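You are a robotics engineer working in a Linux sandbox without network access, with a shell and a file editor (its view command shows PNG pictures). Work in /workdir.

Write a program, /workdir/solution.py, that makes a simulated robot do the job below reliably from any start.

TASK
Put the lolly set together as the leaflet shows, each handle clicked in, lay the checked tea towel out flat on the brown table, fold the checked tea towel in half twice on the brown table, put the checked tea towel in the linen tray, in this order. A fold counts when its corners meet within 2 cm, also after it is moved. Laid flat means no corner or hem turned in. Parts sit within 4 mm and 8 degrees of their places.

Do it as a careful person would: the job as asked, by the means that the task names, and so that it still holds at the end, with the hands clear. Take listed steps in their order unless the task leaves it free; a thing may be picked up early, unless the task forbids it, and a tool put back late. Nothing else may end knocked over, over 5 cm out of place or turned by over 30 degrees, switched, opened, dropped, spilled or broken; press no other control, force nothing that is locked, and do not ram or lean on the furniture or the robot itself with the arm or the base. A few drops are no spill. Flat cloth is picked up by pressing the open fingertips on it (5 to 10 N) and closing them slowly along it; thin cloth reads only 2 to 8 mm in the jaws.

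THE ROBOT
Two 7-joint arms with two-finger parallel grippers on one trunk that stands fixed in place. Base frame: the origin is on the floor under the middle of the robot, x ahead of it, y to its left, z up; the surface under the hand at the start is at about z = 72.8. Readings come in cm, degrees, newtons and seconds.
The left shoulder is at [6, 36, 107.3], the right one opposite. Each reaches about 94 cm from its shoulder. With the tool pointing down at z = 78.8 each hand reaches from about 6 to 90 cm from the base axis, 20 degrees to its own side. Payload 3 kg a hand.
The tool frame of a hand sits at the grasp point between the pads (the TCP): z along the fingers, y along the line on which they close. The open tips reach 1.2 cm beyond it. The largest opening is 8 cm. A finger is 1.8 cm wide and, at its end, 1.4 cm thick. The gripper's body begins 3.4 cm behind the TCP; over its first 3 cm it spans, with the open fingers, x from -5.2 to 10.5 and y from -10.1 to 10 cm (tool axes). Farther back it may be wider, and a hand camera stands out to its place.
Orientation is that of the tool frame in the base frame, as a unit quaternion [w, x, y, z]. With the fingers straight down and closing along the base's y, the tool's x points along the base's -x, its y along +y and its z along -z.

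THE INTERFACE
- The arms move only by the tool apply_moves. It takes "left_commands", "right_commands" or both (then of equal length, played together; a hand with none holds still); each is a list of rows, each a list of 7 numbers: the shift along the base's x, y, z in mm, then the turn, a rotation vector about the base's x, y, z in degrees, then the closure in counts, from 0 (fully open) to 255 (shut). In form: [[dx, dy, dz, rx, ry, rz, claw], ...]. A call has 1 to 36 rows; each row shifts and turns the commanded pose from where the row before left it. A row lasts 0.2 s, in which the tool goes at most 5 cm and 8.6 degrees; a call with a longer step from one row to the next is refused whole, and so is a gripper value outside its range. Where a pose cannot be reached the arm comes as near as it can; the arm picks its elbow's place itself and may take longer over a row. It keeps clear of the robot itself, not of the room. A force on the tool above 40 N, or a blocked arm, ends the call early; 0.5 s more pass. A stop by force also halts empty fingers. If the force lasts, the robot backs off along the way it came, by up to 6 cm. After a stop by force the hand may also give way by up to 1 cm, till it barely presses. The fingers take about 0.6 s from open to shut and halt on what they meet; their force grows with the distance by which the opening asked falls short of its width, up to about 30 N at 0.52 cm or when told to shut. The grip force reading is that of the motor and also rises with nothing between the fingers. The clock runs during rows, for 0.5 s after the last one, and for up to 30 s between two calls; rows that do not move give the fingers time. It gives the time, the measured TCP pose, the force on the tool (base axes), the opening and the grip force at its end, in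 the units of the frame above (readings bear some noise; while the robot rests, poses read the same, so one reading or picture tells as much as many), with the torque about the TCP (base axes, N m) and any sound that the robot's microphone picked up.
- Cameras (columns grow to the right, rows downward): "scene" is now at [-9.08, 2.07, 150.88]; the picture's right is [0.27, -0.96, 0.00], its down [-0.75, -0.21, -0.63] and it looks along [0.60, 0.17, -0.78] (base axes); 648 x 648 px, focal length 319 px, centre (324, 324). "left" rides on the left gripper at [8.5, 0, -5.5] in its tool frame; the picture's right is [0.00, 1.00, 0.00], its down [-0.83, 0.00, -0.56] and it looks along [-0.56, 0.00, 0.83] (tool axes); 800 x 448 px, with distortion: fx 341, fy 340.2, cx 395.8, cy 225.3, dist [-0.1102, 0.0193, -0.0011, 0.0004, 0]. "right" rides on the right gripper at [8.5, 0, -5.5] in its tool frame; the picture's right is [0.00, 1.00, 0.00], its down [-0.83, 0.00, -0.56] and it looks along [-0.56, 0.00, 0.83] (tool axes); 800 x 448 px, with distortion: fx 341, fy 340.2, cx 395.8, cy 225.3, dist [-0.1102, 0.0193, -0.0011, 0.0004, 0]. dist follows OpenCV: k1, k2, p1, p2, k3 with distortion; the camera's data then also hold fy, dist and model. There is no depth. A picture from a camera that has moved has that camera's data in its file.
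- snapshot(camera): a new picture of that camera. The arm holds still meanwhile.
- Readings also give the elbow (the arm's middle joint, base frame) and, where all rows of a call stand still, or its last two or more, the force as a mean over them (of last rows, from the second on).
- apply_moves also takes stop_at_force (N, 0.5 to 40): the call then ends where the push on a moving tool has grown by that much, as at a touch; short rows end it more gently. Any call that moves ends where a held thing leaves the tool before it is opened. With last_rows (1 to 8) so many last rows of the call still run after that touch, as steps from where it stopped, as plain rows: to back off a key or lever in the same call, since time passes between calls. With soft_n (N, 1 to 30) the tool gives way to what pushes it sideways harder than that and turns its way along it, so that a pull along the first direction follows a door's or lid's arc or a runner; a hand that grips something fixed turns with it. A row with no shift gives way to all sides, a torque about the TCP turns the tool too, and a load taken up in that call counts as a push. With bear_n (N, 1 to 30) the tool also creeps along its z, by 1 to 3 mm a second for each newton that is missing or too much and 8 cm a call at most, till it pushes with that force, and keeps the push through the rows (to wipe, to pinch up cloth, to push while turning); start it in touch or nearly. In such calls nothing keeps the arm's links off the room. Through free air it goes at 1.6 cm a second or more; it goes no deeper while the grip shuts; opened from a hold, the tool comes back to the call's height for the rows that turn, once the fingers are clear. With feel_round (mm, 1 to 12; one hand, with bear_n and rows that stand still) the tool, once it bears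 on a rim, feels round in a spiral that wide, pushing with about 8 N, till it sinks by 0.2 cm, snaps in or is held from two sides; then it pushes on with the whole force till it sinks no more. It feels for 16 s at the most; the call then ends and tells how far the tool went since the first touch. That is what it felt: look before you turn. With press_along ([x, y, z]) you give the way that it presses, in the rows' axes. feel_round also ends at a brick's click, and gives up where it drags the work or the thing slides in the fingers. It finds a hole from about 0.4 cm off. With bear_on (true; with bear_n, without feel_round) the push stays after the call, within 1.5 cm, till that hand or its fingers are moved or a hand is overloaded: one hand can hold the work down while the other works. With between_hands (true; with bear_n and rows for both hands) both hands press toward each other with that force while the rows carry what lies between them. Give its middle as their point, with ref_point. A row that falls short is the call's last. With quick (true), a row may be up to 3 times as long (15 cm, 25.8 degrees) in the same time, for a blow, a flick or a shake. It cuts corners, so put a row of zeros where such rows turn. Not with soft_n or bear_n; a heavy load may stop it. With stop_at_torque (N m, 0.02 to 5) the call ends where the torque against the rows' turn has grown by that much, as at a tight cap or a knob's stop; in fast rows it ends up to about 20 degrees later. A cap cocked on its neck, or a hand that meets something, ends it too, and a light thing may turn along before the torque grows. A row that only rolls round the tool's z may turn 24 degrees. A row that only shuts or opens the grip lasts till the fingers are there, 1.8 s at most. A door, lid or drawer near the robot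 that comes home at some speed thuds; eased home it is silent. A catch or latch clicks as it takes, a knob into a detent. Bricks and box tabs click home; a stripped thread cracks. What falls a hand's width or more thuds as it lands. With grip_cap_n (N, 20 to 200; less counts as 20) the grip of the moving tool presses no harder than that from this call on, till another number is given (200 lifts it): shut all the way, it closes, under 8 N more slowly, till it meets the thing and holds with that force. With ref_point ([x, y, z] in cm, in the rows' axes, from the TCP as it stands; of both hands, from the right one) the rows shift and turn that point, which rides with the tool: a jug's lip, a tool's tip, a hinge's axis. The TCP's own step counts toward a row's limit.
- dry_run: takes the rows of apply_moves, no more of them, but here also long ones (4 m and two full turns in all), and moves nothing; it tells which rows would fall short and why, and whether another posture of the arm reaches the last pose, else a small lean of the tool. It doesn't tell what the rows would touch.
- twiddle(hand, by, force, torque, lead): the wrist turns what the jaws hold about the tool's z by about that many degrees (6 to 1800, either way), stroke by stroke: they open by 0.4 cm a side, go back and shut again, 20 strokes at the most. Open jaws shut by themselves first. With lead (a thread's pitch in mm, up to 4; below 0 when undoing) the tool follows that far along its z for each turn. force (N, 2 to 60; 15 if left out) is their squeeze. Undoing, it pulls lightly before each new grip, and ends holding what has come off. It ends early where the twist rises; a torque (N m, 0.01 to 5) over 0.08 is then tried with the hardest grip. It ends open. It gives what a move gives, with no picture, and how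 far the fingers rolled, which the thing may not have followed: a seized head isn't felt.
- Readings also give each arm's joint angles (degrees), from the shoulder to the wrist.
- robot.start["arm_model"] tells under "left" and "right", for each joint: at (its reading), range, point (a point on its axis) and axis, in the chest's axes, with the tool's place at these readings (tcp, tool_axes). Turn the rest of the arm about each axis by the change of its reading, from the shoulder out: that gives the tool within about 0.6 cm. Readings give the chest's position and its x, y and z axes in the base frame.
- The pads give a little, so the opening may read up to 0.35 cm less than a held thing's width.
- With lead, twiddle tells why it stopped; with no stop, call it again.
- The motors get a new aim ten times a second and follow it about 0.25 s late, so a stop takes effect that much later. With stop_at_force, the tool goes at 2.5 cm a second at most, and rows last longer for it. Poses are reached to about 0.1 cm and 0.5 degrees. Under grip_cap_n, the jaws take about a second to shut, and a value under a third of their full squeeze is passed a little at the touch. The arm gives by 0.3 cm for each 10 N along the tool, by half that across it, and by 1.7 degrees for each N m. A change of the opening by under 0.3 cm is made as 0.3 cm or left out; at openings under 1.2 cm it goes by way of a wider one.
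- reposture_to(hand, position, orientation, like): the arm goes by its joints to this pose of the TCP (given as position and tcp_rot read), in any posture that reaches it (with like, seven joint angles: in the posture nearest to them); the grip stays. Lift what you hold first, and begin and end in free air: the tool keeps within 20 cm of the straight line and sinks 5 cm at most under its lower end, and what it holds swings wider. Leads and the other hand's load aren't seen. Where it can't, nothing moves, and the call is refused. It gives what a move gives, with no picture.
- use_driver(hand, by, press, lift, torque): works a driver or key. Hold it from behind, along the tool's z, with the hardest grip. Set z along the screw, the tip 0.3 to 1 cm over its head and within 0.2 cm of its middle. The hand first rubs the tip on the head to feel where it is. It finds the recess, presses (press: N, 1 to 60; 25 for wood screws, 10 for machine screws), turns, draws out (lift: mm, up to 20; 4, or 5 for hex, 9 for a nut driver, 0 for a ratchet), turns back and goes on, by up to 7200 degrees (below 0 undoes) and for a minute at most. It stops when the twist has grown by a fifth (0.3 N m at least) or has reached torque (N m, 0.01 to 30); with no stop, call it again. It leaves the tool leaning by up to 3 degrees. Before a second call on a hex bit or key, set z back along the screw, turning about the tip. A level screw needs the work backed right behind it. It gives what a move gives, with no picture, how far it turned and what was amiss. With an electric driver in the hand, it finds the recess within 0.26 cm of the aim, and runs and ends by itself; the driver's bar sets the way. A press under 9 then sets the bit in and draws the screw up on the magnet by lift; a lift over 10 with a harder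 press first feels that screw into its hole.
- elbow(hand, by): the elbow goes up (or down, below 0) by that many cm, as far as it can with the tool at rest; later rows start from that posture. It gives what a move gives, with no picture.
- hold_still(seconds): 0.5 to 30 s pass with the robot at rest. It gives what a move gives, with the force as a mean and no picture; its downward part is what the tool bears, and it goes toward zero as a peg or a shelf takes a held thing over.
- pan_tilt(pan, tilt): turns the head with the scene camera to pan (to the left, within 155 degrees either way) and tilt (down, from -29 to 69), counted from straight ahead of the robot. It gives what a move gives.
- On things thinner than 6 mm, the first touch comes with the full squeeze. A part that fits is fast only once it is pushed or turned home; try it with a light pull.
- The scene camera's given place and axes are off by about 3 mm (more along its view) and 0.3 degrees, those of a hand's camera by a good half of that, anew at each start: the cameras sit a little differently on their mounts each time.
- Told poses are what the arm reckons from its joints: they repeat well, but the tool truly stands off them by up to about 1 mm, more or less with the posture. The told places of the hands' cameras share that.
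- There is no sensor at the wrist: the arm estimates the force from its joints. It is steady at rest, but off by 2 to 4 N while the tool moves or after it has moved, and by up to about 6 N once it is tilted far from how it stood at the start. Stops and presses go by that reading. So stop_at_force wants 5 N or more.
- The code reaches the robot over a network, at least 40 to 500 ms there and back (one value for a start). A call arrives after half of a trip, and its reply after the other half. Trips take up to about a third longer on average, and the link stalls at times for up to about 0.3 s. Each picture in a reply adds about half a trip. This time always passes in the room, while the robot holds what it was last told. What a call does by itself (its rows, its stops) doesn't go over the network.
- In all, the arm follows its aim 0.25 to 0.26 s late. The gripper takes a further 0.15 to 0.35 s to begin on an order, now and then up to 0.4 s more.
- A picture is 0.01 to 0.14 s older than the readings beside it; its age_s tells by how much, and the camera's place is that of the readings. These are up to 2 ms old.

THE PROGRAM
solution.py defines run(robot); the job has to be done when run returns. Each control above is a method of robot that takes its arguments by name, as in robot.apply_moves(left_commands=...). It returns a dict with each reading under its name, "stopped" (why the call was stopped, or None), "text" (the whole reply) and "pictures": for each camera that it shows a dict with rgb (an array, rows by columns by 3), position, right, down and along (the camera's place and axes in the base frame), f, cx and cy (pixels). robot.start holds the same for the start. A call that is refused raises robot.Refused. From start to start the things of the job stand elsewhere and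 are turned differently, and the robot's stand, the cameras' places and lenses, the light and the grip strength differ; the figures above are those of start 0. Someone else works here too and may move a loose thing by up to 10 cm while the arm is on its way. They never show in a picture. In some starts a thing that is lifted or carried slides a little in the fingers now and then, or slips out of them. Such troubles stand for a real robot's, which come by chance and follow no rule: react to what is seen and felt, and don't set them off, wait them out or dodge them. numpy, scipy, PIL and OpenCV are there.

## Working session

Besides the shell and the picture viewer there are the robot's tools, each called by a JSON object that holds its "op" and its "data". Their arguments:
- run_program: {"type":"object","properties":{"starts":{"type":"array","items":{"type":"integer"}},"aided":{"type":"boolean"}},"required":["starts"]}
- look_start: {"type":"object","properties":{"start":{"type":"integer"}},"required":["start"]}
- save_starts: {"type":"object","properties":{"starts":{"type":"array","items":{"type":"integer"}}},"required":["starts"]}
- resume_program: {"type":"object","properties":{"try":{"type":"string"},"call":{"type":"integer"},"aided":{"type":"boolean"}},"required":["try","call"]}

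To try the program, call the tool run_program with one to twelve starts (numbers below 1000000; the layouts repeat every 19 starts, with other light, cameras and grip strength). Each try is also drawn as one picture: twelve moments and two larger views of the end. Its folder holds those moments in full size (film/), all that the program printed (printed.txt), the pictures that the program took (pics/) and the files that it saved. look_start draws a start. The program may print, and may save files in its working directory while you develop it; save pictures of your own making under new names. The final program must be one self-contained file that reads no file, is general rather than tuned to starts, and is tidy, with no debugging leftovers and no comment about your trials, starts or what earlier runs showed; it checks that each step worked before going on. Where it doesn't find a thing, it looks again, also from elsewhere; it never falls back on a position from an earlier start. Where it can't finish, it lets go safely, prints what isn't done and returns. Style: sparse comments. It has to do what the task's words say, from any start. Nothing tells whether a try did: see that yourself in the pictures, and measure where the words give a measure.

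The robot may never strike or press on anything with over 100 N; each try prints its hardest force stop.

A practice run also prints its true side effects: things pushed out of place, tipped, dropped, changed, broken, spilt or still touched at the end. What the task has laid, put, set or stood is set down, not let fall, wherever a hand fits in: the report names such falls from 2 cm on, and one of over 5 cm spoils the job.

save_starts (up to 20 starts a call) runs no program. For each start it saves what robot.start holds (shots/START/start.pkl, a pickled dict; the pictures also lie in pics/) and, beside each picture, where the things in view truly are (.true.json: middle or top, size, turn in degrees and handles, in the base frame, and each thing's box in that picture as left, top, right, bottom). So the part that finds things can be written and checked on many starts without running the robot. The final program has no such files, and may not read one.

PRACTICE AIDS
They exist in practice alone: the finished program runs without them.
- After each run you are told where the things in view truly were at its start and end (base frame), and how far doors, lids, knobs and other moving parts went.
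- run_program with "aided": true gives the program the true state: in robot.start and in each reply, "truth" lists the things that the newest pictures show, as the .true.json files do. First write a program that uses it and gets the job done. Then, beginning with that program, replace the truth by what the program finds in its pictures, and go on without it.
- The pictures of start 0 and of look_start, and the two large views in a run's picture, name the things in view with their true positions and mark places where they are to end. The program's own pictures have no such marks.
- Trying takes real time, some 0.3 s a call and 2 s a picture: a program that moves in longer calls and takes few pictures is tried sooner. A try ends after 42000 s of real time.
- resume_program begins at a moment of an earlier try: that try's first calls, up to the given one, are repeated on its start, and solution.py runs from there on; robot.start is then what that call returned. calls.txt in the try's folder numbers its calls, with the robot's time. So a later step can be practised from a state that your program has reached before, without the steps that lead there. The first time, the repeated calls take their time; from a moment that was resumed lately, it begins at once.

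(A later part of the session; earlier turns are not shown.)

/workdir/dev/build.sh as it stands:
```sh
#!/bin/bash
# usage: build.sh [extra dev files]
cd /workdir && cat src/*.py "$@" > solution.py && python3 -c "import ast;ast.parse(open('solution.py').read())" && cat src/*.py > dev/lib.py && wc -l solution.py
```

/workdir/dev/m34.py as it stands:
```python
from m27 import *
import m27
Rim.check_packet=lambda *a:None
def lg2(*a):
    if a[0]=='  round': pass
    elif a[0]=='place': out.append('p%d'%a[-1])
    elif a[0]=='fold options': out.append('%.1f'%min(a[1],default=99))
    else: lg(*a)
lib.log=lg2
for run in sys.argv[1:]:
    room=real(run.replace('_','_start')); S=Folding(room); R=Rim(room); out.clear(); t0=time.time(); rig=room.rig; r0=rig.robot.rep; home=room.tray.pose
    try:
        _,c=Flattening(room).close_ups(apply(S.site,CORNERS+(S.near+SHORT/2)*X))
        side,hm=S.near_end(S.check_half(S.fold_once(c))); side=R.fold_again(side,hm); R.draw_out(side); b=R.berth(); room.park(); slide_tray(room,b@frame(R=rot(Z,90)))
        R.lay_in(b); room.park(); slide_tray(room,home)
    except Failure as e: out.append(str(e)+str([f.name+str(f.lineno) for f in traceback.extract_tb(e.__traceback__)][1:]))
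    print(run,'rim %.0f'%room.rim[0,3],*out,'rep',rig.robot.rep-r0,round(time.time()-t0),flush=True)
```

```bash
cd /workdir; cat src/32_towel.py src/33_flat.py | grep -v '#D$'
```

```text
# ---------------------------------------------------------------- handling the towel

class Stance:
    """How a hand stands on the towel to pinch up a ridge."""

    def __init__(self, cost, tool, joints, turn):
        self.cost, self.tool, self.joints, self.turn = cost, tool, joints, turn


def heeled(tool, way):
    """The tool tipped by a degree, so that its rear finger stands lower."""
    return frame(tool[:3, 3], Rotation.from_rotvec(np.cross(way, Z), degrees=True).as_matrix() @ tool[:3, :3])


class Towel:
    """Moves of the hands on the towel, about a clear site on the table.

    A grip is a spot, the way that the pinched ridge runs from it and the opening of the jaws.
    """

    TURNS, LEANS = (0, 180), {0: 0.0, 12: 0.3, 24: 0.6, 35: 0.9}

    def __init__(self, room):
        self.room, self.rig, self.held = room, room.rig, room.pinched
        self.site = room.towel_site()
        self.edge = -(inverse(room.table.pose) @ self.site)[0, 3]
        self.centre = float(np.clip(-self.site[1, 3], -8, 8))

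    def near(self):
        """How far ahead the near hem is to lie, so that the hands still get at the far one."""
        def cost(near):
            grips = self.hem_grips(apply(self.site, CORNERS + (near + SHORT / 2 + 1.5) * X))
            return self.pinch_plan(grips)[0] + self.crowding(near) - near / 4

        return min(np.linspace(self.edge - 0.7, max(self.edge + 3, -2 - SHORT / 2), 5), key=cost)

    def crowding(self, near, left=0.0):
        """The cost of the things that would stand close to the open towel."""
        sheet = Thing(SHEET, self.site @ frame((near + SHORT / 2 + 0.5, left, 0)))
        return sum(max(4 - sheet.distance(thing.skin).min(), 0) ** 2 for thing in self.room.things()) / 3

    @property
    def apart(self):
        return norm(self.tips("left") - self.tips("right"))

    @property
    def pull(self):
        return (self.rig.force("right") - self.rig.force("left")) @ self.way(0, 1) / 2

    def at(self, ahead, left, height=0.0):
        return apply(self.site, [ahead, left, height])

    def way(self, ahead, left):
        return self.site[:3, :3] @ unit([ahead, left, 0])

    def tips(self, hand):
        return backed(self.rig.pose(hand), -TIP)[:3, 3]

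    def abreast(self, side, ahead, height, leans=0.0, width=0.0, span=10.5):
        """Both tools along a side of the towel: a frame in the middle of that side, with its x into the cloth."""
        return {h: backed(side @ frame((ahead, SIDE[h] * span, height), rot(Y, -lean)) @ down(width / 2 * X, -90 * SIDE[h]), TIP)
                for h, lean in zip(HANDS, np.broadcast_to(leans, 2))}

    def leans_on(self, side):
        """The cost of setting both hands on a side, and how far each leans to let the other arm pass."""
        leans, choices = (0, 10, -10, 20, -20), {}
        for hand, arm in self.rig.arms.items():
            tools = [self.abreast(side, 4.6, 4, lean)[hand] for lean in leans]
            choices[hand] = [Stance(abs(lean) / 30, tool, q, lean) for lean, tool, q, slack in zip(leans, tools, *arm.solve(tools)) if slack > 8]
        cost, plan = self.together(choices)
        return cost, [plan[hand].turn if plan else 0 for hand in HANDS]

    def overview(self):
        self.room.park()
        for turn in (0, 25, -25):
            self.rig.turn_head(bearing(self.at(9, 0)) + turn, 50)
            picture = self.rig.look("scene")
            self.room.heap = find_heap(picture, self.room.table)
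            with contextlib.suppress(Failure):
                return Outline(self.room, picture)
        raise Failure("the towel is not on the table")

    def lies_open(self, outline):
        return outline.area > 0.58 * LONG * SHORT and angle_between(outline.sheet()[1][2], self.way(1, 1)) < 35

    def close_view(self, hand, target, inward, distance, height=0.2):
        stances = self.stances(hand, target + 2 * inward, inward, 6.0)
        yaw = bearing(inward) + (stances[0].turn if stances else 0)
        pictures = self.room.look_at(hand, target + 0.2 * distance * heading(yaw), distance, [yaw], lean=-18)
        if not pictures:
            raise Failure(f"the {hand} camera cannot be brought over the towel")
        return Outline(self.room, pictures[0], height)

    def stances(self, hand, spot, ridge, width, *motions):
        room, arm = self.room, self.rig.arms[hand]
        options = [(turn, sign * lean) for turn in self.TURNS for lean in self.LEANS for sign in (1, -1) if lean or sign > 0]
        tools = [backed(down(spot, bearing(ridge) + turn, lean), TIP) for turn, lean in options]
        tools = [shifted(tool, (room.z - fingers(tool, width)[0].lowest) * Z) for tool in tools]
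        joints, slack = arm.solve(tools)
        for motion in (*motions, *(frame(6 * Z) @ motion for motion in (np.eye(4), *motions[-1:]))):
            slack = np.minimum(slack, arm.solve(motion @ tools, joints)[1])
        points, found = room.obstacles(), []
        for (turn, lean), tool, q, spare in zip(options, tools, joints, slack):
            if spare > 4:
                parts = [finger for share in (0, 0.33, 0.67) for finger in fingers(tool, share * width)]
                parts += [part for motion in (np.eye(4), *motions) for part in hand_parts(motion @ tool, width)]
                free = min(clearance(parts, points), room.arm_room(hand, q, points), parts[-1].lowest - room.z - 1)
                cost = self.LEANS[abs(lean)] + abs(turn) / 900 + abs(wrap(turn, 180)) / 30 + max(20 - spare, 0) / 20
                found.append(Stance(cost + tightness(free, 1.0), tool, q, turn))
        return sorted((s for s in found if s.cost < np.inf), key=lambda s: s.cost)

    def together(self, choices):
        """The cost of the stances, one for each hand, that go together best, and those stances."""
        best = np.inf, None
        for stances in itertools.product(*choices.values()):
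            cost, plan = sum(s.cost for s in stances), dict(zip(choices, stances))
            if cost < best[0]:
                cost += tightness(self.room.room_between({h: plan[h].joints if h in plan else self.rig.joints(h) for h in HANDS}), 4.0)
                best = min(best, (cost, plan), key=lambda b: b[0])
        return best

    def pinch_plan(self, grips):
        return self.together({hand: self.stances(hand, *grip) for hand, grip in grips.items()})

    def touch(self, plan, widths):
        room, rig = self.room, self.rig
        if not plan:
            raise Failure("the hands cannot get at the towel")
        rig.asked.update(zip(plan, widths))
        room.travel({h: shifted(s.tool, 5 * Z) for h, s in plan.items()}, {h: s.joints for h, s in plan.items()})
        rig.move_both({h: shifted(s.tool, 1.3 * Z) for h, s in plan.items()}, speed=0.5, settle=0, stop_at_force=7)
        for hand, stance in plan.items():
            rig.probe(hand, shifted(stance.tool, -0.6 * Z), 0.16, 6)

    def pinch(self, grips, across=np.zeros(3), plan=None):
        """Pinches up ridges. Given the way across from the left hand, only the outer fingers move, and the cloth between them rests."""
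        rig, plan = self.rig, plan or self.pinch_plan(grips)[1]
        for hand, stance in (plan or {}).items():
            stance.tool = heeled(stance.tool, SIDE[hand] * across)
        self.touch(plan, [grip[2] for grip in grips.values()])
        self.work_on_cloth(plan, 0.0, across)
        rig.move_both({hand: shifted(rig.pose(hand), 0.8 * Z) for hand in plan})
        self.held.update({hand: stance.turn for hand, stance in plan.items()})
        self.check_holds()

    def pinch_sides(self, grips, across=np.zeros(3), plan=None):
        """Pinches the flat towel with both hands; if either gets no thin ridge, it is smoothed out again."""
        try:
            self.pinch(grips, across, plan)
        except Failure:
            if max(self.tips(hand)[2] for hand in HANDS) > self.room.z + 2:
                raise
        if len(self.held) == 2 and max(map(self.rig.opening, HANDS)) < 0.9:
            return True
        self.held.clear()
        self.rig.move_both({hand: shifted(self.rig.pose(hand), -0.7 * Z) for hand in HANDS}, speed=0.3)
        self.work_on_cloth(HANDS, RIDGE + 1, across)
        self.lift_off()
        return False

    def work_on_cloth(self, hands, width, across):
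        """Brings the jaws slowly to an opening while they bear on the cloth; the arms go a row behind them."""
        rig, rows = self.rig, {hand: [] for hand in hands}
        count = int(2 * max(abs(rig.asked[hand] - width) for hand in hands)) + 2
        for hand in hands:
            widths = np.pad(np.linspace(rig.asked[hand], width, count), (4, 2), "edge")
            for step, rig.asked[hand] in zip(np.diff(widths), widths[2:]):
                rows[hand].append(rig.row(hand, -step / 2 * SIDE[hand] * across))
        if rig.send(rows, bear_n=6, press_along=[0, 0, -1]):
            rig.grip(hands, width)

    def check_holds(self):
        lost = [hand for hand in self.held if self.rig.opening(hand) < 0.06]
        for hand in lost:
            del self.held[hand]
        if lost:
            self.rig.grip(lost, 3.0)
            raise Failure(f"the towel is not in the {lost[0]} hand")

    def holds(self, hand, point, ridge, last):
        """Stances that bring the fingertips to a point, those first in which the tool leans and turns least."""
        room, arm = self.room, self.rig.arms[hand]
        wished = down(point, bearing(ridge) + last.turn)
        hinge = np.cross(point - arm.shoulder, Z)
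        turns = np.array(list(itertools.product((0, 12, 25, 40, 55, 70, -15, -30, -45), (0, 25, -25, 55, -55, 95, -95, 140, -140))))
        tools = [backed(frame(point, rot(hinge, tilt) @ rot(Z, spin) @ wished[:3, :3]), TIP) for tilt, spin in turns]
        tools = [shifted(t, max(0.0, point[2] - min(f.lowest for f in fingers(t, 1.0))) * Z) for t in tools]
        joints, slack = arm.solve(tools, last.joints)
        if (slack > 3).mean() < 0.2:
            joints, slack = arm.solve(tools)
        costs = np.abs(turns) @ [1, 1.2] + 2 * np.maximum(16 - slack, 0) + np.maximum(np.abs(joints - last.joints).max(1) - 110, 0)
        points = room.obstacles()
        for k in np.argsort(costs):
            parts = hand_parts(tools[k], 1.0)
            if slack[k] > 3 and min(clearance(parts, points), room.arm_room(hand, joints[k], points), parts[-1].lowest - room.z) > 0.3:
                yield Stance(costs[k] / 40, tools[k], joints[k], last.turn)

    def track(self, ways, plan):
        """Costs and stances along ways, whose stops are points for the fingertips with the way that the pinched ridge is to run."""
        for stops in zip(*ways.values()):
            last = plan
            for count in (9, 36):
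                cost, plan = self.together({h: itertools.islice(self.holds(h, *stop, last[h]), count) for h, stop in zip(ways, stops)})
                if cost < 2.5:
                    break
            if plan is None:
                raise Failure("the arms cannot take the towel where it should go")
            yield cost, plan

    def carry(self, ways, speed=3.0, smooth=6, **options):
        """Takes the towel along; if an arm falls short, it changes its posture and goes on."""
        rig = self.rig
        for within in (0.5, 1.0, 2.0):
            rig.relax(ways)
            track = list(self.track(ways, {h: Stance(0, rig.pose(h), rig.joints(h), self.held[h]) for h in ways}))
            goals = {hand: [plan[hand].tool for _, plan in track] for hand in ways}
            stopped = rig.move_both(goals, speed=speed, smooth=smooth, **options)
            self.check_holds()
            if stopped and options or all(rig.is_at(hand, poses[-1], within) for hand, poses in goals.items()):
                return
            self.room.check(stopped, {})
            reached = np.argmin(sum(norm([point for point, _ in way] - self.tips(hand)) for hand, way in ways.items()))
            ways = {hand: way[reached:] for hand, way in ways.items()}
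            rig.unwind(ways)
        raise Failure("the arms fall short with the towel")

    def release(self, hands, width=6.0):
        hands = list(hands)
        self.rig.grip(hands, width, wait=3)
        for hand in hands:
            self.held.pop(hand, None)
        self.room.go({hand: shifted(backed(self.rig.pose(hand), 2), 4 * Z) for hand in hands}, speed=1.5)

    def lift_off(self):
        self.rig.move_both({hand: shifted(self.rig.pose(hand), 5 * Z) for hand in HANDS}, speed=1.5)

    def put_down(self):
        """Lowers onto the table whatever the hands still hold of the towel."""
        rig = self.rig
        for attempt in range(4):
            with contextlib.suppress(Failure):
                self.check_holds()
                if attempt and len(self.held) == 2:
                    cramped = max(HANDS, key=lambda h: abs(rig.joints(h)[4]))
                    rig.grip(cramped, 6.0)
                    del self.held[cramped]
                if self.held:
                    self.room.park(set(HANDS) - set(self.held))
                    spots = {h: self.at(4, -8 + 9 * SIDE[h] * (len(self.held) - 1)) for h in self.held}
                    for hand in self.held if attempt > 1 else ():
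                        self.held[hand] = 0
                        rig.break_out(hand, down(spots[hand] + 45 * Z, -90 * SIDE[hand]), 3.0)
                    self.carry({h: [(spot + height * Z, self.way(0, -SIDE[h])) for height in (max(self.tips(h)[2] - self.room.z, 38), 4)]
                                for h, spot in spots.items()}, speed=2.0)
                break
        if self.held:
            self.release(self.held)

    def hem_grips(self, corners, insets=(0, 0)):
        """Grips beside the corners of the far hem."""
        axes = midway(*corners[:2])[:3, :3]
        return {h: (end - axes @ [NIP, SIDE[h] * (RIDGE / 2 + 1.35 + inset), 0], -axes[:, 0], RIDGE)
                for h, end, inset in zip(HANDS, corners, insets)}

    def tauten(self, most):
        """Draws the held hem straight without stretching it; returns half the distance that the hands are to keep."""
        for goal in np.arange(most, self.apart + 0.3, -1.2)[::-1]:
            self.rig.move_both({h: shifted(self.rig.pose(h), (goal - self.apart) / 2 * self.way(0, SIDE[h])) for h in HANDS}, settle=2)
            if self.pull > 4.5:
                break
        return self.apart / 2 - max(self.pull - 1.5, 0) / 8

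    def middle_grips(self, corners, width, depth):
        """Both ways to give the hands the middles of two opposite sides."""
        ends = (corners[::2] + corners[1::2]) / 2
        line = unit(ends[1] - ends[0])
        grips = [(ends[0] + depth * line, line, width), (ends[1] - depth * line, -line, width)]
        return [dict(zip(HANDS, order)) for order in (grips, grips[::-1])]

    def close_ups(self, corners, height=0.2):
        """Looks closely at the corners, two with each hand; returns for each its outline and where its hems meet."""
        self.room.park()
        grips = min(self.middle_grips(corners, 6.0, 0.0), key=lambda g: self.pinch_plan(g)[0])
        found, outlines, inwards = corners.copy(), [None] * 4, inwards_of(corners)
        for hand, (middle, line, _) in grips.items():
            self.room.park([OTHER[hand]])
            outline = self.close_view(hand, middle, line, 0.55 * norm(corners[0] - corners[1]), height)
            for k in np.argsort(norm(corners - middle))[:2]:
                outlines[k] = outline
                with contextlib.suppress(Failure):
                    found[k] = outline.square(outline.corner_like(corners[k], inwards[k], 6.0).tip, inwards[k])
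        return outlines, found


class Spreading(Towel):
    """Lets gravity find the corners, then lays the towel down by one long edge."""

    TURNS = 0, 20, -20, 35, -35

    def spread(self, afresh):
        """Returns the corners of the towel once it lies flat."""
        outline = self.overview()
        if self.shows_near_hem(outline) and not afresh:
            self.take_near_hem(outline)
        else:
            self.unfold(outline)
        half = self.hang()
        for _ in range(3):
            self.turn_over(half)
            half = self.hang()
            if 2 * half > LONG - 5:
                self.lay_out(half)
                return Flattening(self.room).flatten()
        raise Failure("a corner of the towel stays tucked in")

    def shows_near_hem(self, outline):
        return self.lies_open(outline) and sides_of(outline.sheet()[0])[2] > LONG - 3.3 - 2 * self.room.leeway

    def take_near_hem(self, outline):
        ends, inwards = outline.sheet()
        if not self.shows_near_hem(outline):
            raise Failure("the towel has not opened out")
        for hand, k in zip(HANDS, (3, 2)):
            self.take_corner(hand, ends[k], inwards[k], 10.0)

    def take_corner(self, hand, tip, inward, within):
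        for depth in (1.6, 2.0, 2.6):
            outline = self.close_view(hand, tip, inward, 18 + within)
            corner = outline.corner_like(tip, inward, within)
            spot, width = outline.span(corner, depth)
            others = set(self.held)
            try:
                return self.pinch({hand: (spot, corner.inward, min(width + 1.2, OPEN))})
            except Failure:
                if set(self.held) != others:
                    raise
                tip, inward = corner.tip, corner.inward
                self.room.go({hand: self.room.raised(self.rig.pose(hand), 7)})
        raise Failure(f"the {hand} hand gets no hold of the towel")

    def unfold(self, outline):
        hand = self.take_any(outline)
        for turn in range(9):
            at_corner = turn > 0 or self.rig.opening(hand) < 0.28
            length = self.take_lowest(hand)
            hand = OTHER[hand]
            if at_corner and length > 45 and self.stretch() > DIAGONAL - 7:
                hand, corner = self.show_flaps()
                self.release([hand])
                return self.take_corner(hand, corner.tip, corner.inward, 7.0)
        raise Failure("the towel does not come open")

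    def take_any(self, outline):
        plans = [(self.pinch_plan({hand: (c.tip + 2 * c.inward, c.inward, OPEN)})[0] + abs(c.angle - 80) / 60, hand, c)
                 for c in outline.corners(150) for hand in HANDS]
        for _, hand, corner in sorted((plan for plan in plans if plan[0] < np.inf), key=lambda plan: plan[0])[:3]:
            with contextlib.suppress(Failure):
                self.room.park([OTHER[hand]])
                self.take_corner(hand, corner.tip, corner.inward, 7.0)
                return hand
        self.room.park()
        grips = min(({hand: (outline.points.mean(0), heading(turn), RIDGE)} for hand in HANDS for turn in (0, 60, 120)),
                    key=lambda g: self.pinch_plan(g)[0])
        self.pinch(grips)
        return next(iter(grips))

    def take_lowest(self, hand):
        """Hangs the towel from one hand, trails its lowest corner on the table and takes that with the other.

        Returns how long the towel hung down.
        """
        other, side = OTHER[hand], SIDE[hand]
        inward = self.way(0, -side)
        if other in self.held:
            self.carry({h: [(self.at(0, self.centre + 14 * SIDE[h], 20 if h == hand else 10), self.way(0, -SIDE[h]))] for h in HANDS})
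            self.release([other])
        self.room.park([other])
        feet = [self.at(0, self.centre + side * left) for left in range(-14, 12, 2)]
        foot = next((f for f in feet if self.rig.arms[hand].span(f) < 80), feet[-1])
        self.carry({hand: [(at_height(self.rig.place(hand), self.room.z + 36), inward), (foot + (DIAGONAL + 3) * Z, inward)]})
        length = self.hanging_length(hand)
        self.carry({hand: [(foot - way * inward + max(length + height, 14) * Z, inward)
                           for way, height in ((0, 1), (28, -13), (42, -24))]}, speed=2.2)
        self.rig.unwind([hand])
        rim = Outline(self.room, self.rig.look("scene")).points
        self.take_corner(other, rim[np.argmax(rim @ inward)], -inward, 8.0)
        return length

    def hanging_length(self, hand):
        picture, top, drops = self.rig.look("scene"), self.tips(hand), np.arange(0, DIAGONAL - 3, 0.5)
        pixels = picture.project(top - drops[:, None, None] * Z + np.arange(-12, 12.1, 0.5)[:, None] * unit(np.cross(top - picture.eye, Z)))
        stripes = picture.inside(pixels, 2) & (sample(colour_map(picture, "check"), pixels) > 0.5)
        towel = stripes & largest(morph(stripes, cv2.MORPH_DILATE, 5), stripes + 0.001)
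        return drops[towel.any(1)].max(initial=SHORT / 2) + 2

    def diagonal(self, *stops):
        return {h: [(self.at(ahead, self.centre / 2 + SIDE[h] * half, height), self.way(0, -SIDE[h])) for ahead, half, height in stops]
                for h in HANDS}

    def stretch(self):
        """Pulls the towel taut between the hands; returns their distance."""
        half = min(self.apart / 2, 21)
        self.carry(self.diagonal((0, half - 2, 28), (13, half, 37)))
        for _ in range(3):
            self.carry(self.diagonal((13, DIAGONAL / 2 - 2.5, 35)), stop_at_force=9)
            if not self.rig.state["stopped"] or self.pull > 2.5:
                break
        return self.apart

    def show_flaps(self):
        """Draws the free corners of the diagonally held towel over the table's rim; returns the hand next to the upper one, and that corner."""
        self.carry(self.diagonal((self.edge - 6, 27.5, 35)), speed=2.0)
        self.rig.rest(1.5)
        self.carry(self.diagonal((self.edge - 6, 27.5, 20)), speed=2.0, smooth=2)
        self.carry(self.diagonal((self.edge + 25, 27, 13), (self.edge + 31, 25.5, 7)), speed=2.0, smooth=3)
        outline = Outline(self.room, self.rig.look("scene"))
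        upper = self.upper_flap(outline)
        for hand in (upper, OTHER[upper]):
            with contextlib.suppress(Failure):
                return hand, outline.corner_like(self.at(self.edge + 5, self.centre / 2 + 12 * SIDE[hand]), self.way(1, 0), 14.0)
        raise Failure("the towel shows no free corner")

    def upper_flap(self, outline):
        """Tells the upper flap by the slant of the stripes beyond the notch between the two free corners."""
        lanes = np.array([[self.at(self.edge + ahead, self.centre / 2 + left) for ahead in range(1, 25)] for left in range(-18, 19)])
        starts = np.cumprod(~outline.covers(lanes[:, :-1]), axis=1).sum(1)
        k = np.argmax(starts - np.maximum(np.minimum.accumulate(starts), np.minimum.accumulate(starts[::-1])[::-1])
                      - np.abs(np.arange(-18, 19)) / 8)
        notch = lanes[k, starts[k]]
        slant = wrap(outline.weave(notch + 7 * self.way(1, 0), 7) - bearing(self.way(1, 0)), 90)
        return "right" if slant < 0 else "left"

    def long_edge(self, half, *stops, slant=1):
        return {h: [(self.at(ahead, SIDE[h] * half, height), self.way(slant, -SIDE[h])) for ahead, height in stops] for h in HANDS}

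    def hang(self):
        """Hangs the towel from its long edge; returns half the distance of the hands."""
        self.carry(self.long_edge(min(self.apart / 2, 19.7), (-3, 25), (4, SHORT + 3)))
        return self.tauten(LONG - 2.4)

    def turn_over(self, half):
        """Draws the hanging towel onto the table over the rim and takes its other two corners, which a pinch cures of curling."""
        near = max(self.near, self.edge + 3) + 1
        self.carry(self.long_edge(half, (self.edge + 4, SHORT + 3), (self.edge - 5, SHORT + 3), slant=0), smooth=4)
        self.rig.rest(1.5)
        self.carry(self.long_edge(half - 0.2, (self.edge - 5, 22), slant=0), speed=2.0, smooth=2)
        self.carry(self.long_edge(half - 0.2, (self.edge + 14, 11), (near + SHORT - 3.5, 4), slant=0), speed=2.2, smooth=3)
        self.release(HANDS)
        self.take_near_hem(self.overview())

    def lay_out(self, half):
        """Draws the hanging towel onto the site from behind, at first so flatly that its hem trails."""
        self.carry(self.long_edge(half, (20, SHORT + 2), (22, SHORT)), smooth=3)
        self.rig.rest(1.5)
        self.carry(self.long_edge(half - 0.1, (18, SHORT - 2.2), (-6, SHORT - 8), (self.near + 2, 17), (self.near, 0.6)), speed=3.5, smooth=2)
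        self.release(HANDS)


class Flattening(Towel):
    """Draws the towel over the table's rim, which opens what is tucked under its near side."""

    def flatten(self):
        corners, _, _ = self.inspect()
        for _ in range(2):
            if not self.iron(corners):
                self.iron(self.inspect()[0])
            corners, sharp, straight = self.inspect()
            if sharp.all() and straight.all():
                self.check_tips(corners)
                return corners
            if not (sharp[:2].all() and straight[0] and straight[1::2].any()):
                break
        raise Failure("the towel does not come to lie flat")

    def inspect(self):
        """The corners, the far ones first; which of them lie open, and which sides have their full length and no dent."""
        outline = self.overview()
        ends, inwards = outline.sheet()
        corners = np.array([outline.square(*corner) for corner in zip(ends, inwards)])
        if not self.lies_open(outline):
            raise Failure("the towel has not opened out")
        hems = np.linspace(ends, np.roll(ends, -1, 0), 20)[2:-2]
        dents, nearest = cKDTree(outline.points).query(hems)
        dents = np.max(dents * (~outline.covers(hems) & outline.sure[nearest]), axis=0)
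        outlines, corners = self.close_ups(corners)
        blunt = np.array([max(o.bluntness(*corner), -o.reach(*corner) - 0.3) for o, *corner in zip(outlines, corners, inwards)])
        crooked = np.maximum(np.abs(sides_of(corners) - [LONG, SHORT] * 2), dents - 0.7)
        return corners, blunt < 0.85 + self.room.leeway, crooked < 1.15 + self.room.leeway

    def check_tips(self, corners):
        """Seen low along the near hem, a corner that stands up seems to lie farther out."""
        room, heights = self.room, [0.0]
        for hand, (tip, other) in zip(HANDS, (corners[[2, 3]], corners[[3, 2]])):
            room.park([OTHER[hand]])
            for picture in room.look_at(hand, tip, 28, [bearing(tip - other)], lean=29):
                back = at_height(picture.eye, room.z) - tip
                beyond = Outline(room, picture, 0.0).reach(tip - 2.5 * unit(back), unit(back)) + 2.5
                heights.append(beyond / (norm(back) + beyond) * (picture.eye[2] - room.z))
        if max(heights) > 0.83 + room.leeway:
            raise Failure("a corner of the towel stands up")

    def hem(self, half, *stops, left=0.0):
        return {h: [(self.at(ahead, left + SIDE[h] * half, height), self.way(-1, 0)) for ahead, height in stops] for h in HANDS}

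    def landing(self, half, skew):
        """How far ahead and to the left the hem is best set down, and the stances there; its middle is `skew` left of the hands'."""
        options = []
        for shift, left in itertools.product((0, -1.5, 1.5), (0, -1.2, 1.2, 2.4)):
            near = max(self.near + shift, self.edge - 0.7)
            end = near + SHORT - NIP
            choices = {h: self.stances(h, self.at(end, left - skew + SIDE[h] * half), self.way(-1, 0), 0.0, frame(3.5 * self.way(0, SIDE[h])))
                       for h in HANDS}
            cost, plan = self.together({h: [s for s in choices[h] if s.turn == self.held[h]] for h in HANDS})
            options.append((cost + self.crowding(near, left) + (abs(shift) + abs(left)) / 3, end, left - skew, plan))
        return min(options, key=lambda option: option[0])[1:]

    def iron(self, corners):
        """Hangs the towel from two ridges in its far hem, draws it onto the site and spreads them out; tells whether it got them."""
        rig, across = self.rig, self.way(0, -1)
        insets = min(itertools.product((0, 1.9), (0, 1.9, 3.8)), key=lambda more: self.pinch_plan(self.hem_grips(corners, more))[0] + sum(more))
        grips = self.hem_grips(corners, insets)
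        if not self.pinch_sides(grips, unit(grips["right"][0] - grips["left"][0])):
            return False
        self.carry(self.hem(self.apart / 2 - 0.2, (-2, 16), (self.edge + 6, 33), (self.edge - 3, 36)), speed=2.5, smooth=4, settle=5)
        half = self.tauten(LONG - 2 * RIDGE + 1.4 - sum(insets))
        end, left, plan = self.landing(half, (insets[0] - insets[1]) / 2)
        self.carry(self.hem(half, (self.edge - 3, 22), (self.edge + 14, 10), (end - 0.8, 5), left=left), speed=2.2, smooth=3)
        if not plan:
            self.carry(self.hem(half - 1, (end - 0.8, 1), left=left), smooth=1)
            self.release(HANDS)
            return True
        # Coming down inward makes the corners that dangle beside the hands lie outward.
        swoop = (0, 3.2 + max(insets) / 2), (1.8, 0.7), (0, 0.7)
        rig.move_both({h: [shifted(heeled(s.tool, SIDE[h] * across), inward * SIDE[h] * across + up * Z) for inward, up in swoop]
                       for h, s in plan.items()}, speed=0.8, turn=5.0)
        for hand in HANDS:
            rig.probe(hand, shifted(rig.pose(hand), -1.5 * Z), 0.16, 6)
        self.held.clear()
        self.work_on_cloth(HANDS, RIDGE - 0.4, across)
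        self.lift_off()
        return True
```

```bash
cd /workdir; bash dev/build.sh; cd dev; export OMP_NUM_THREADS=1; (timeout 200 python3 m27.py 0 3 7 16 18 > /tmp/o1 2>&1 &) ; timeout 200 python3 m34.py 123_107 124_132 124_125 2>&1 | cut -c1-260; sleep 5; cat /tmp/o1 | cut -c1-260
```

```text
3118 solution.py
123_107 rim 43 1.2 p70 . rep 17 16
124_132 rim 38 0.8 p67 (6,0) rep 22 17
124_125 rim 34 0.6 p-50 . rep 19 17
0 -0.7 | . . (12,0) | (35,0) . | | | (1,0)(1,180) rep 7 11
3 3.8 | . . . | (24,0) . | | | (1,0)(1,0) rep 5 12
7 3.3 | . . . | . (12,0) | | | (12,0)(1,0) rep 4 11
16 3.4 | . . . | . . | | | (1,0)(1,0) rep 8 11
```

```bash
cd /workdir; cat src/34_fold.py src/35_rim.py src/36_stow.py | grep -v '#D$'
```

```text
class Folding(Towel):
    """Folds by lifting the towel at both ends of its middle line and laying it down to one side."""

    # A leaning hand gathers more cloth from one side than from the other.
    LEANS = {0: 0.0, 6: 0.1, 12: 0.35, 17: 1.0, 24: 2.5, 35: 6.0}

    def crease(self, place, half, *stops):
        """Ways for hands that hold a crease along the y of a place."""
        return {h: [(apply(place, [ahead, SIDE[h] * half, height]), -SIDE[h] * place[:3, 1]) for ahead, height in stops] for h in HANDS}

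    def awkward(self, place, half, *aheads):
        """A rough cost of holding a crease ahead of a place: arms stretched, cramped or passing over the other hand."""
        tips, lacks = {h: apply(place, [(ahead, SIDE[h] * half, 0) for ahead in aheads]) for h in HANDS}, []
        for hand, arm in self.rig.arms.items():
            out, across = (tips[hand] - arm.shoulder) * [1, 1, 0], tips[OTHER[hand]] - tips[hand]
            aside = -SIDE[hand] * np.cross(unit(out), across)[:, 2]
            lacks += [(norm(out) - 76) / 8, (38 - norm(out)) / 10, ((out * across).sum(1) < 0) * (19 - aside) / 5]
        return (np.maximum(lacks, 0) ** 2).sum(0).max()

    def strain(self, ways, plan):
        """How awkward it is for the arms to follow their ways from given stances."""
        try:
            return np.mean([cost for cost, _ in self.track(ways, plan)])
        except Failure:
            return np.inf

    def stroke_off(self, way, stroke, width):
        """Opens the jaws on the move, so that the rear fingers lay the pinched ridges flat."""
        rows = {hand: [] for hand in HANDS}
        for share, hand in itertools.product((0.25, 0.5, 0.75, 1, 1, 1), HANDS):
            self.rig.asked[hand] = share * width
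            rows[hand].append(self.rig.row(hand, stroke / 12 * way))
        self.rig.send(rows)
        left, right = map(self.tips, HANDS)
        with contextlib.suppress(Failure):
            self.carry(self.crease(midway(left, right), norm(left - right) / 2, (stroke / 2, 1)), speed=1.0, smooth=1, settle=0)
        self.held.clear()
        self.rig.move_both({hand: shifted(backed(self.rig.pose(hand), 3), 3 * Z) for hand in HANDS}, speed=1.0)

    def half_places(self, start):
        """Places for the crease that is picked up at `start`, best first: the towel has to be pulled from there to the rim."""
        room, options = self.room, []
        things, lane = cKDTree(room.obstacles()[:, :2]), LANE.skin[LANE.skin[:, 2] < 0.1]
        turns = [turn for turn in range(-90, 91, 10) if gap(room.rim @ frame(R=rot(Z, turn)), start)[1] < 125]
        for ahead, left, turn in itertools.product((0.5, 3, 7), range(-4, 36, 2), turns):
            place = room.rim @ frame(left * Y, rot(Z, turn)) @ frame(-HALF.mean(0))
            place = shifted(place, (ahead - room.rim_distance(apply(place, HALF)).min()) * room.rim[:3, 0])
            side, ends = self.near_end(apply(place, HALF))[0], np.outer((1, -1), LONG / 4 * Y)
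            free = [things.query(apply(blend(side, room.rim, share), lane)[:, :2])[0].min() for share in (0, 0.25, 0.5, 0.75)]
            push = np.max((apply(room.rim, ends) - apply(side, ends)) @ unit(side[:3, 0] + room.rim[:3, 0]))
            cost = self.awkward(place, 16.5, -24, 0) + self.awkward(side, 10.5, 4) + 2 * (ahead < 3)
            cost += norm(np.divide(gap(side, room.rim), (60, 60))) ** 2 + max(push - 1.5, 0) ** 2 / 3
            options.append((cost + tightness(free[0] - 2, 5.0) + tightness(min(free) - 0.5, 2.0), place, side))
        return sorted(options, key=lambda option: option[0])[:200]

    def near_end(self, corners):
        """The end of the folded towel that faces the rim, and the hand on the side of its hems."""
        ends = (midway(*corners[[2, 1]]), "left"), (midway(*corners[[0, 3]]), "right")
        return min(ends, key=lambda end: gap(end[0], self.room.rim)[1])

    def lifting(self, start, top, half, height):
        shares = (0, 0.25), (0, 0.65), (0.12, 0.95), (0.6, 1), (1, 1)
        return joined(*(self.crease(blend(start, top, across), half, (0, up * height)) for across, up in shares))

    def middle_plan(self, grips):
        """Cost and stances of the pinches. If the arms would meet, the near hand pinches first, in the stance given last, and leans aside."""
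        near, far = sorted(HANDS, key=lambda h: grips[h][0][0])
        (spot, ridge, _), plans = grips[near], [(*self.pinch_plan(grips), {})]
        for first in self.stances(near, *grips[near])[:1]:
            cost, plan = self.together({near: itertools.islice(self.holds(near, spot + 0.8 * Z, ridge, first), 24),
                                        far: self.stances(far, *grips[far])})
            plans.append((first.cost + cost + 0.3, plan, {near: first}))
        return min(plans, key=lambda plan: plan[0])

    def take_middle(self, grips):
        _, plan, first = self.middle_plan(grips)
        for hand in first:
            aside = plan.pop(hand)
            self.room.park([OTHER[hand]])
            self.pinch({hand: grips.pop(hand)}, plan=first)
            self.room.go({hand: aside.tool}, speed=0.5, turn=3.0)
            self.rig.take_posture(hand, aside.tool, aside.joints)
        if not self.pinch_sides(grips, plan=plan):
            raise Failure("the hands got no good hold of the towel's middle")

    def fold_plan(self, corners):
        least, best = np.inf, None
        for grips in sorted(self.middle_grips(corners, RIDGE, NIP), key=lambda grips: self.middle_plan(grips)[0]):
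            cost, plan, _ = self.middle_plan(grips)
            start, half = midway(grips["left"][0], grips["right"][0]), norm(grips["left"][0] - grips["right"][0]) / 2
            for rank, place, side in self.half_places(start):
                if cost + rank + 0.1 >= least:
                    break
                lift = self.lifting(start, place @ frame(-32.5 * X), half, HALF_DROP + 4)
                lay = self.crease(place, half, (-30.5, HALF_DROP + 0.3), (-19.3, HALF_DROP - 2), (-9, 12), (-2, 3), (0.5, 1))
                rank += self.leans_on(side)[0] + self.strain(joined(lift, lay, self.crease(place, half, (6.5, 2))), plan)
                if cost + rank < least:
                    least, best = cost + rank, (grips, lift, lay, place)
        if best is None:
            raise Failure("the arms cannot fold the towel where it lies")
        return best

    def fold_once(self, corners):
        """Returns the corners of the folded towel, those of the crease first."""
        grips, lift, lay, place = self.fold_plan(corners)
        self.take_middle(grips)
        self.carry(lift, speed=2.0, smooth=3)
        self.rig.rest(2.0)
        self.carry(lay, speed=2.0, smooth=3)
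        self.stroke_off(place[:3, 0], 6.0, 6.0)
        return apply(place, HALF)

    def check_half(self, corners):
        """Where the corners do not meet, the folded towel is longer or wider than a half."""
        outlines, corners = self.close_ups(corners, 0.4)
        ways = unit(np.roll(corners, -1, 0) - corners)
        bounds = np.array([o.bound(corners[k], ways[k], -ways[k - 1]) for k, o in enumerate(outlines)])
        lacks = [-outlines[k].reach(bounds[k], unit(ways[k] - ways[k - 1])) for k in (2, 3)]
        excess = (sides_of(bounds) - [SHORT, LONG / 2] * 2)[1:]
        if max(*(excess - [1.75, 1.35, 1.75]), -1.5 - excess.min(), max(lacks) - 1.3) > self.room.leeway:
            raise Failure("the first fold is askew")
        return corners


def midway(left, right):
    """The level frame in the middle between two points, with its y toward the first."""
    return frame((left + right) / 2, rot(Z, bearing(left - right) - 90))


def joined(*ways):
    return {hand: [stop for way in ways for stop in way[hand]] for hand in HANDS}


class Rim(Towel):
    """Takes all layers of the folded towel by their faces where one side of it sticks out over the table's rim.

    A stop tells how far ahead of a side and how high the near fingertips are, how far the tools lean and how wide the jaws are.
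    """

    OVERHANG, BITE = 2.5, 3.6
    IN_TRAY = frame(-8.3 * X)
    TRAY_STOPS = (19.5, 21, 48), (19.5, 15.5, 48), (14, 12.5, 38), (9.5, 9, 30), (6.2, 4.4, 22), (4.0, 2.3, 19)
    SCOOPS = (40, 3.0), (35, 2.7), (30, 2.4), (26, 2.1), (22, 2.0)
    hems = "left"

    @property
    def rim(self):
        return self.room.rim

    def follow(self, side, *stops, **options):
        tools = [self.abreast(side, *stop) for stop in stops]
        stopped = self.rig.move_both({h: [t[h] for t in tools] for h in HANDS}, **options)
        self.check_holds()
        self.room.check(stopped, {})
        short = {hand: tool for hand, tool in tools[-1].items() if not self.rig.is_at(hand, tool)}
        self.rig.relax(short)
        self.room.go(short)

    def work_jaws(self, side, first, last, rows):
        """Goes evenly from one stop to the next, opening included; the jaws are told a row ahead, as they begin late."""
        stops = np.linspace(first, last, rows + 1)
        tools = [self.abreast(side, *stop) for stop in [*stops, last]]
        self.room.check(self.rig.play({h: [t[h] for t in tools] for h in HANDS}, [*stops[1:, 3], last[3], last[3]]), {})

    def feel(self):
        room, rig, site = self.room, self.rig, self.room.rim_site()
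        seen = max((site @ frame(left * Y) for left in range(-12, 7)), key=room.elbow_room)
        rig.asked.update(left=0.0, right=0.0)
        room.travel(self.abreast(seen, 0, 10))
        for hand in HANDS:
            for ahead in (-3.5, -6, -8.5):
                room.go({hand: self.abreast(seen, ahead, 2)[hand]}, speed=1.5)
                if not rig.probe(hand, self.abreast(seen, ahead, -1.2)[hand], 0.4, 7):
                    break
                room.go({hand: shifted(rig.pose(hand), 2 * Z)})
            if self.tips(hand)[2] > room.z - 0.6 or not rig.probe(hand, self.abreast(seen, 4, -1.2)[hand], 0.3, 6):
                raise Failure("the table's rim is not where it was seen")
        felt = midway(*(at_height(self.tips(h), room.z) for h in HANDS)) @ frame(1.42 * X)
        room.rim = felt @ frame((inverse(felt) @ site)[1, 3] * Y)
        room.table.pose = felt @ frame((0.7, (inverse(felt) @ room.table.pose)[1, 3], 0))
        self.follow(felt, (-2.2, -1), (-2.2, 2), (0, 10), speed=1.5)

    def smooth_corners(self, side, leans):
        """Strokes the towel's own corners outward and presses them flat."""
        way = [self.abreast(side, ahead, height, leans, 0, span)[self.hems] for ahead, span, height in ((4.6, 8.6, 1.1), (1.2, 11.8, 1.1))]
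        self.rig.move(self.hems, way, speed=0.7, settle=0)
        self.rig.probe(self.hems, shifted(way[-1], -1.7 * Z), 0.16, 6)
        self.rig.move(self.hems, shifted(way[-1], 2 * Z), speed=1.0, settle=0)

    def draw_out(self, side):
        """Slides the towel under the fingertips until that side of it overhangs."""
        rig, depth, leans = self.rig, self.OVERHANG + 2.1, self.leans_on(side)[1]
        rig.asked.update(left=0.0, right=0.0)
        self.room.travel(self.abreast(side, depth, 10, leans))
        side = self.side_below(side)
        self.smooth_corners(side, leans)
        self.follow(side, (depth, 2, leans), speed=0.8)
        for hand, tool in self.abreast(side, depth, -0.6, leans).items():
            rig.probe(hand, tool, 0.16, 6)
        way = [blend(side, self.rim @ frame(-self.OVERHANG * X), share) @ inverse(side) for share in np.linspace(0, 1, 7)[1:]]
        stopped = rig.move_both({h: [motion @ rig.pose(h) for motion in way] for h in HANDS},
                                speed=0.8, turn=3.0, settle=2, bear_n=5, press_along=[0, 0, -1])
        self.room.check(stopped, {})
        self.follow(self.rim, (2.1, 6), speed=1.5)

    def clears_plate(self, *stop):
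        bodies = [Thing(GRIPPER, tool) for tool in self.abreast(self.rim, *stop).values()]
        return Thing(PLATE, np.eye(4)).distance(skin_of(bodies)).min() > 0.45

    def scoop(self):
        """Slips the near fingers under the overhang from the sides, lifts it with the backs of their pads and shuts the jaws on it."""
        room, rig = self.room, self.rig
        lean, dip = next((s for s in self.SCOOPS if self.clears_plate(-0.45, -s[1], s[0], OPEN, 15.5)), self.SCOOPS[-1])
        last = next((angle for angle in (lean, lean - 6) if self.clears_plate(-0.3, 0.4, angle)), 15)
        rig.asked.update(left=OPEN, right=OPEN)
        room.travel(self.abreast(self.rim, 12, 25, 10))
        # With the elbows kept high, leaning takes the wrists round their straight posture.
        for stop in ((10, 24, lean, OPEN), (7, 15, lean, OPEN), (4, 8, lean, OPEN), (-0.45, 3, lean, OPEN, 15.5)):
            rig.unwind(HANDS)
            self.follow(self.rim, stop, speed=1.5, turn=4.0)
        self.follow(self.rim, (-0.45, -dip, lean, OPEN, 15.5), speed=0.6, settle=2)
        self.follow(self.rim, (-0.45, -dip, lean, OPEN), speed=0.6, settle=2)
        self.follow(self.rim, (-0.3, 0.4, lean, OPEN), speed=0.3)
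        self.held.update(left=0, right=0)
        self.work_jaws(self.rim, (-0.3, 0.4, lean, OPEN), (-0.3, 0.4, last, 0), 12)
        self.follow(self.rim, (5, 6, max(lean, 25)), (14, 21, max(lean, 25)), speed=1.5, smooth=3)

    def let_go(self, side, ahead, height, lean):
        """Lays the held side down and draws the near fingers out from under it."""
        self.follow(side, (ahead, height, lean), speed=0.8, smooth=2)
        self.held.clear()
        self.work_jaws(side, (ahead, height, lean, 0), (ahead - 0.5, height, lean, 4), 6)
        out = ahead - self.BITE
        self.follow(side, (out, height, lean, 4), (out - 0.6, height + 2, lean, 4), (out + 1, height + 10, 10, 4), speed=0.7)

    def check_packet(self, side, floor=0.0, excess=1.35, highest=np.inf):
        """A layer that sticks out makes the folded towel longer or wider than a quarter.

        A corner that stands up seems to lie farther out from across the towel than from its own side.
        """
        seen = {h: apply(inverse(side), Outline(self.room, self.rig.look(h), floor + 0.5).hems) for h in HANDS}
        hems = {h: np.vstack([points[SIDE[h] * points[:, 1] > 7], 5 * X]) for h, points in seen.items()}
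        lengths = np.array([np.ptp(points[:, 0]) for points in hems.values()])
        width, front = hems["left"][:, 1].max() - hems["right"][:, 1].min(), hems[self.hems][:, 0].min()
        reach = {h: np.max(SIDE[self.hems] * points[points[:, 0] < front + 2.5, 1], initial=0) for h, points in seen.items()}
        rise = reach[OTHER[self.hems]] - reach[self.hems]
        flaws = lengths.max() - SHORT / 2 - excess, SHORT / 2 - 2.7 - lengths.min(), abs(width - LONG / 2) - 1.5, rise - highest
        if max(flaws) > self.room.leeway:
            raise Failure("the corners of the folded towel do not meet")

    def side_below(self, guess):
        """The side whose corners the hands' cameras see under them, measured from the towel's own corners."""
        corners = {}
        for hand in HANDS:
            outline, ahead, across = Outline(self.room, self.rig.look(hand)), guess[:3, 0], -SIDE[hand] * guess[:3, 1]
            tip = outline.corner_like(guess[:3, 3] - LONG / 4 * across, unit(ahead + across), 5.0).tip
            corners[hand] = outline.bound(tip, ahead, across)
        if abs(norm(corners["left"] - corners["right"]) - LONG / 2) > 2.5:
            raise Failure("a side of the folded towel does not lie straight")
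        return frame(corners[self.hems], midway(*corners.values())[:3, :3]) @ frame(-LONG / 4 * SIDE[self.hems] * Y)

    def fold_again(self, side, hems):
        """Hangs the towel from one end, draws its lower half onto the table and lays the upper half back over it."""
        self.hems = hems
        self.draw_out(side)
        self.scoop()
        self.follow(self.rim, (10, SHORT), (-4, SHORT), speed=2.0, turn=4.0, smooth=3)
        self.rig.rest(2.0)
        self.follow(self.rim, (-4, SHORT - 7), speed=1.5, smooth=2)
        self.follow(self.rim, (27.5, 15.3, 20), speed=2.0, smooth=4)
        self.follow(self.rim, (20.5, 15, 25), (14.5, 10.5, 25), speed=1.4, smooth=4)
        self.rig.relax(HANDS)
        side = self.side_below(self.rim @ frame(3.5 * X))
        self.follow(side, (6.8, 7.6, 25), (4.6, 4.5, 25), speed=0.8, smooth=2)
        side, slide = self.side_below(side), 0.0
        for _ in range(3):
            # The upper half may drag the lower one along.
            aim, before = side @ frame((0.4 * slide - 0.45) * X), side
            self.follow(aim, (self.BITE + 0.5, 3.0, 25), (self.BITE, 1.6, 25), speed=0.8, smooth=2)
            with contextlib.suppress(Failure):
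                side = self.side_below(side)
            slide = (inverse(before) @ side)[0, 3]
            if (inverse(aim) @ side)[0, 3] > 0.05:
                break
        self.let_go(aim, self.BITE, 1.6, 25)
        self.check_packet(side)
        return side

    def berth(self):
        """The nearest place for the tray at which both hands reach into it; its x runs across the tray."""
        room, now, options = self.room, self.room.tray.pose, []
        things, room.heap = room.obstacles(room.tray), apply(self.rim, PACKET.skin - self.OVERHANG * X)
        kept = np.vstack([things[things[:, 2] < room.z + 1], room.heap, apply(self.rim, PACKET.skin * [0.6, 1.25, 1] - 3 * X)])
        for ahead, left, turn in itertools.product(range(12, 40, 2), range(-4, 44, 2), range(-30, 41, 10)):
            place = self.rim @ frame((ahead, left, 0), rot(Z, turn))
            pose = turned_like(place, now, (90, -90))
            overhang = max(-room.rim_distance(apply(pose, TRAY.corners)).min(), 0)
            if overhang < 3 and clearance([Thing(TRAY, pose)], kept) > 2.5:
                options.append(((sum(gap(pose, now)) + abs(turn)) / 100 + (overhang / 3) ** 2, place))
        tools = [[self.abreast(place @ self.IN_TRAY, *stop) for stop in self.TRAY_STOPS] for _, place in options]
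        costs, joints = np.array([cost for cost, _ in options]), {}
        for hand, arm in self.rig.arms.items() if options else ():
            angles, slack = arm.solve([[stop[hand] for stop in stops] for stops in tools])
            joints[hand], slack = angles.reshape(len(tools), -1, 7), slack.reshape(len(tools), -1).min(1)
            costs += np.where(slack < 4, np.inf, np.maximum(20 - slack, 0) / 15)
        for k in np.argsort(costs)[:np.isfinite(costs).sum()]:
            place = options[k][1]
            if tray_way(room, turned_like(place, now, (90, -90)))[0] >= 1.5 and all(
                    clearance(hand_parts(stop["left"], 1.6) + hand_parts(stop["right"], 1.6), things) > 2
                    and room.room_between({h: joints[h][k, n] for h in HANDS}) > 2 for n, stop in enumerate(tools[k])):
                return place
        raise Failure("there is no place for the tray within both arms' reach")

    def lay_in(self, berth):
        side, (over, inside, *along, last) = turned_like(self.room.tray.pose, berth, (90, -90)) @ self.IN_TRAY, self.TRAY_STOPS
        self.scoop()
        self.follow(blend(self.rim, side, 0.5), (14, 22, 22), speed=2.0, turn=4.0, smooth=2)
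        self.rig.unwind(HANDS, np.inf)
        self.follow(side, over, speed=2.0, turn=4.0, smooth=3)
        self.rig.relax(HANDS)
        self.rig.rest(2.0)
        self.follow(side, inside, speed=0.8, smooth=2, settle=4)
        self.follow(side, *along, speed=1.2, smooth=3)
        self.let_go(side, *last)
        self.check_packet(side, TRAY_FLOOR, 1.65, 2.9)


# ---------------------------------------------------------------- the tray

def locate_tray(room):
    """Measures the tray with the left camera; if it is not where it was, the head looks for it."""
    room.park(["right"])
    for pan, least in ((40, 0.75), (25, 0.6), (55, 0.45), (40, 0.4)):
        if room.tray:
            tray = Thing(TRAY, room.tray.pose)
            views = [(picture, hiders(picture)) for picture in room.look_at("left", tray.middle, 42, [0])]
            share = fit(tray, views, (2, 2, 0, 0, 0, 5), reaches=(16, 10, 6, 4, 3))
            if share > least:
                room.tray = Thing(TRAY_WALLS, tray.pose)
                return tray.pose
        room.park()
        room.rig.turn_head(pan, 50)
        room.tray = find_tray(room.rig.look("scene"), room.table) or room.tray
    raise Failure("the tray is not to be seen")


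def turned_like(pose, model, turns):
    return min((pose @ frame(R=rot(Z, turn)) for turn in turns), key=lambda turned: gap(turned, model)[1])


def tray_way(room, goal):
    """The room on the straightest way along which the tray slides to the goal clear of all else, and that way."""
    things, ahead, ways = room.obstacles(room.tray), room.table.pose[:3, 0], []
    taken = np.vstack([things[things[:, 2] < room.z + 1], room.heap])
    for bulge in (0, 3, 6, 9):
        way = [shifted(blend(room.tray.pose, goal, share), bulge * np.sin(np.pi * share) * ahead) for share in np.linspace(0, 1, 9)]
        ways.append((clearance([Thing(TRAY, pose) for pose in way[1:-1]], taken, 1.5), way))
    return max(ways, key=lambda way: way[0])


def slide_tray(room, goal):
    """Takes a wall of the tray with the left hand and slides the tray to the goal."""
    rig, arm = room.rig, room.rig.arms["left"]
    for _ in range(4):
        now = room.tray.pose
        goal = turned_like(goal, now, (0, 180))
        if gap(now, goal)[0] < 1.5 and gap(now, goal)[1] < 5:
            return
        way, options = tray_way(room, goal)[1], []
        walls = (0, 15.2), (90, 11.2), (180, 15.2), (270, 11.2)
        for (turn, reach), along, flip, lean in itertools.product(walls, (0, 5, -5), (90, -90), (0, 15, -15)):
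            hold = down(rot(Z, turn) @ [reach, along, 3.2], turn + flip, lean)
            joints, slack = arm.solve([pose @ hold for pose in way])
            if slack.min() > 4 and np.abs(np.diff(joints, axis=0)).max() < 45:
                options.append((reach / 4 + abs(along) / 5 + abs(lean) / 15 + max(25 - slack.min(), 0) / 5, hold, joints[0]))
        if not options:
            raise Failure("the tray is out of reach")
        _, hold, joints = min(options, key=lambda option: option[0])
        rig.asked["left"] = 3.2
        room.travel({"left": shifted(now @ hold, 5 * Z)}, {"left": joints})
        if not rig.probe("left", now @ hold, 0.5, 8) and rig.grip("left", 0.0, wait=2, grip_cap_n=200) > 0.15:
            rig.move("left", [pose @ hold for pose in way[1:]], speed=1.2, turn=3.5, smooth=3)
            room.tray.pose = rig.pose("left") @ inverse(hold)
        rig.grip("left", 3.2, wait=2)
        room.go({"left": room.raised(rig.pose("left"), 8)}, speed=2.0)
        locate_tray(room)
    raise Failure("the tray does not go where it should")
```

```bash
cd /workdir; python3 dev/final.py; cp -r src old/src_125; cp solution.py old/solution_125.py; grep -n "log(\|#D\|truth\|pickle\|dump(" solution.py | head; python3 -c "import solution; print('ok')"
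```

```text
2983 lines; longest 145
452:    ln = np.log(rgb + 6)
463:    brown, log = brownness(*tints(small)[:2])[..., None], np.log(small + 6)
487:        da, db, lighter = a - a0, b - b0, np.log((light + 6) / (light0 + 6))
731:        shade = ndimage.uniform_filter1d(np.log(profile + 10), 3, axis=1)
849:    looks = np.dstack([4 * a, 4 * b, np.log(light + 6)])
1901:        self.shade = np.log(sample(picture.rgb[..., 0], pixels) + 8.0, dtype=np.float32)
ok
```

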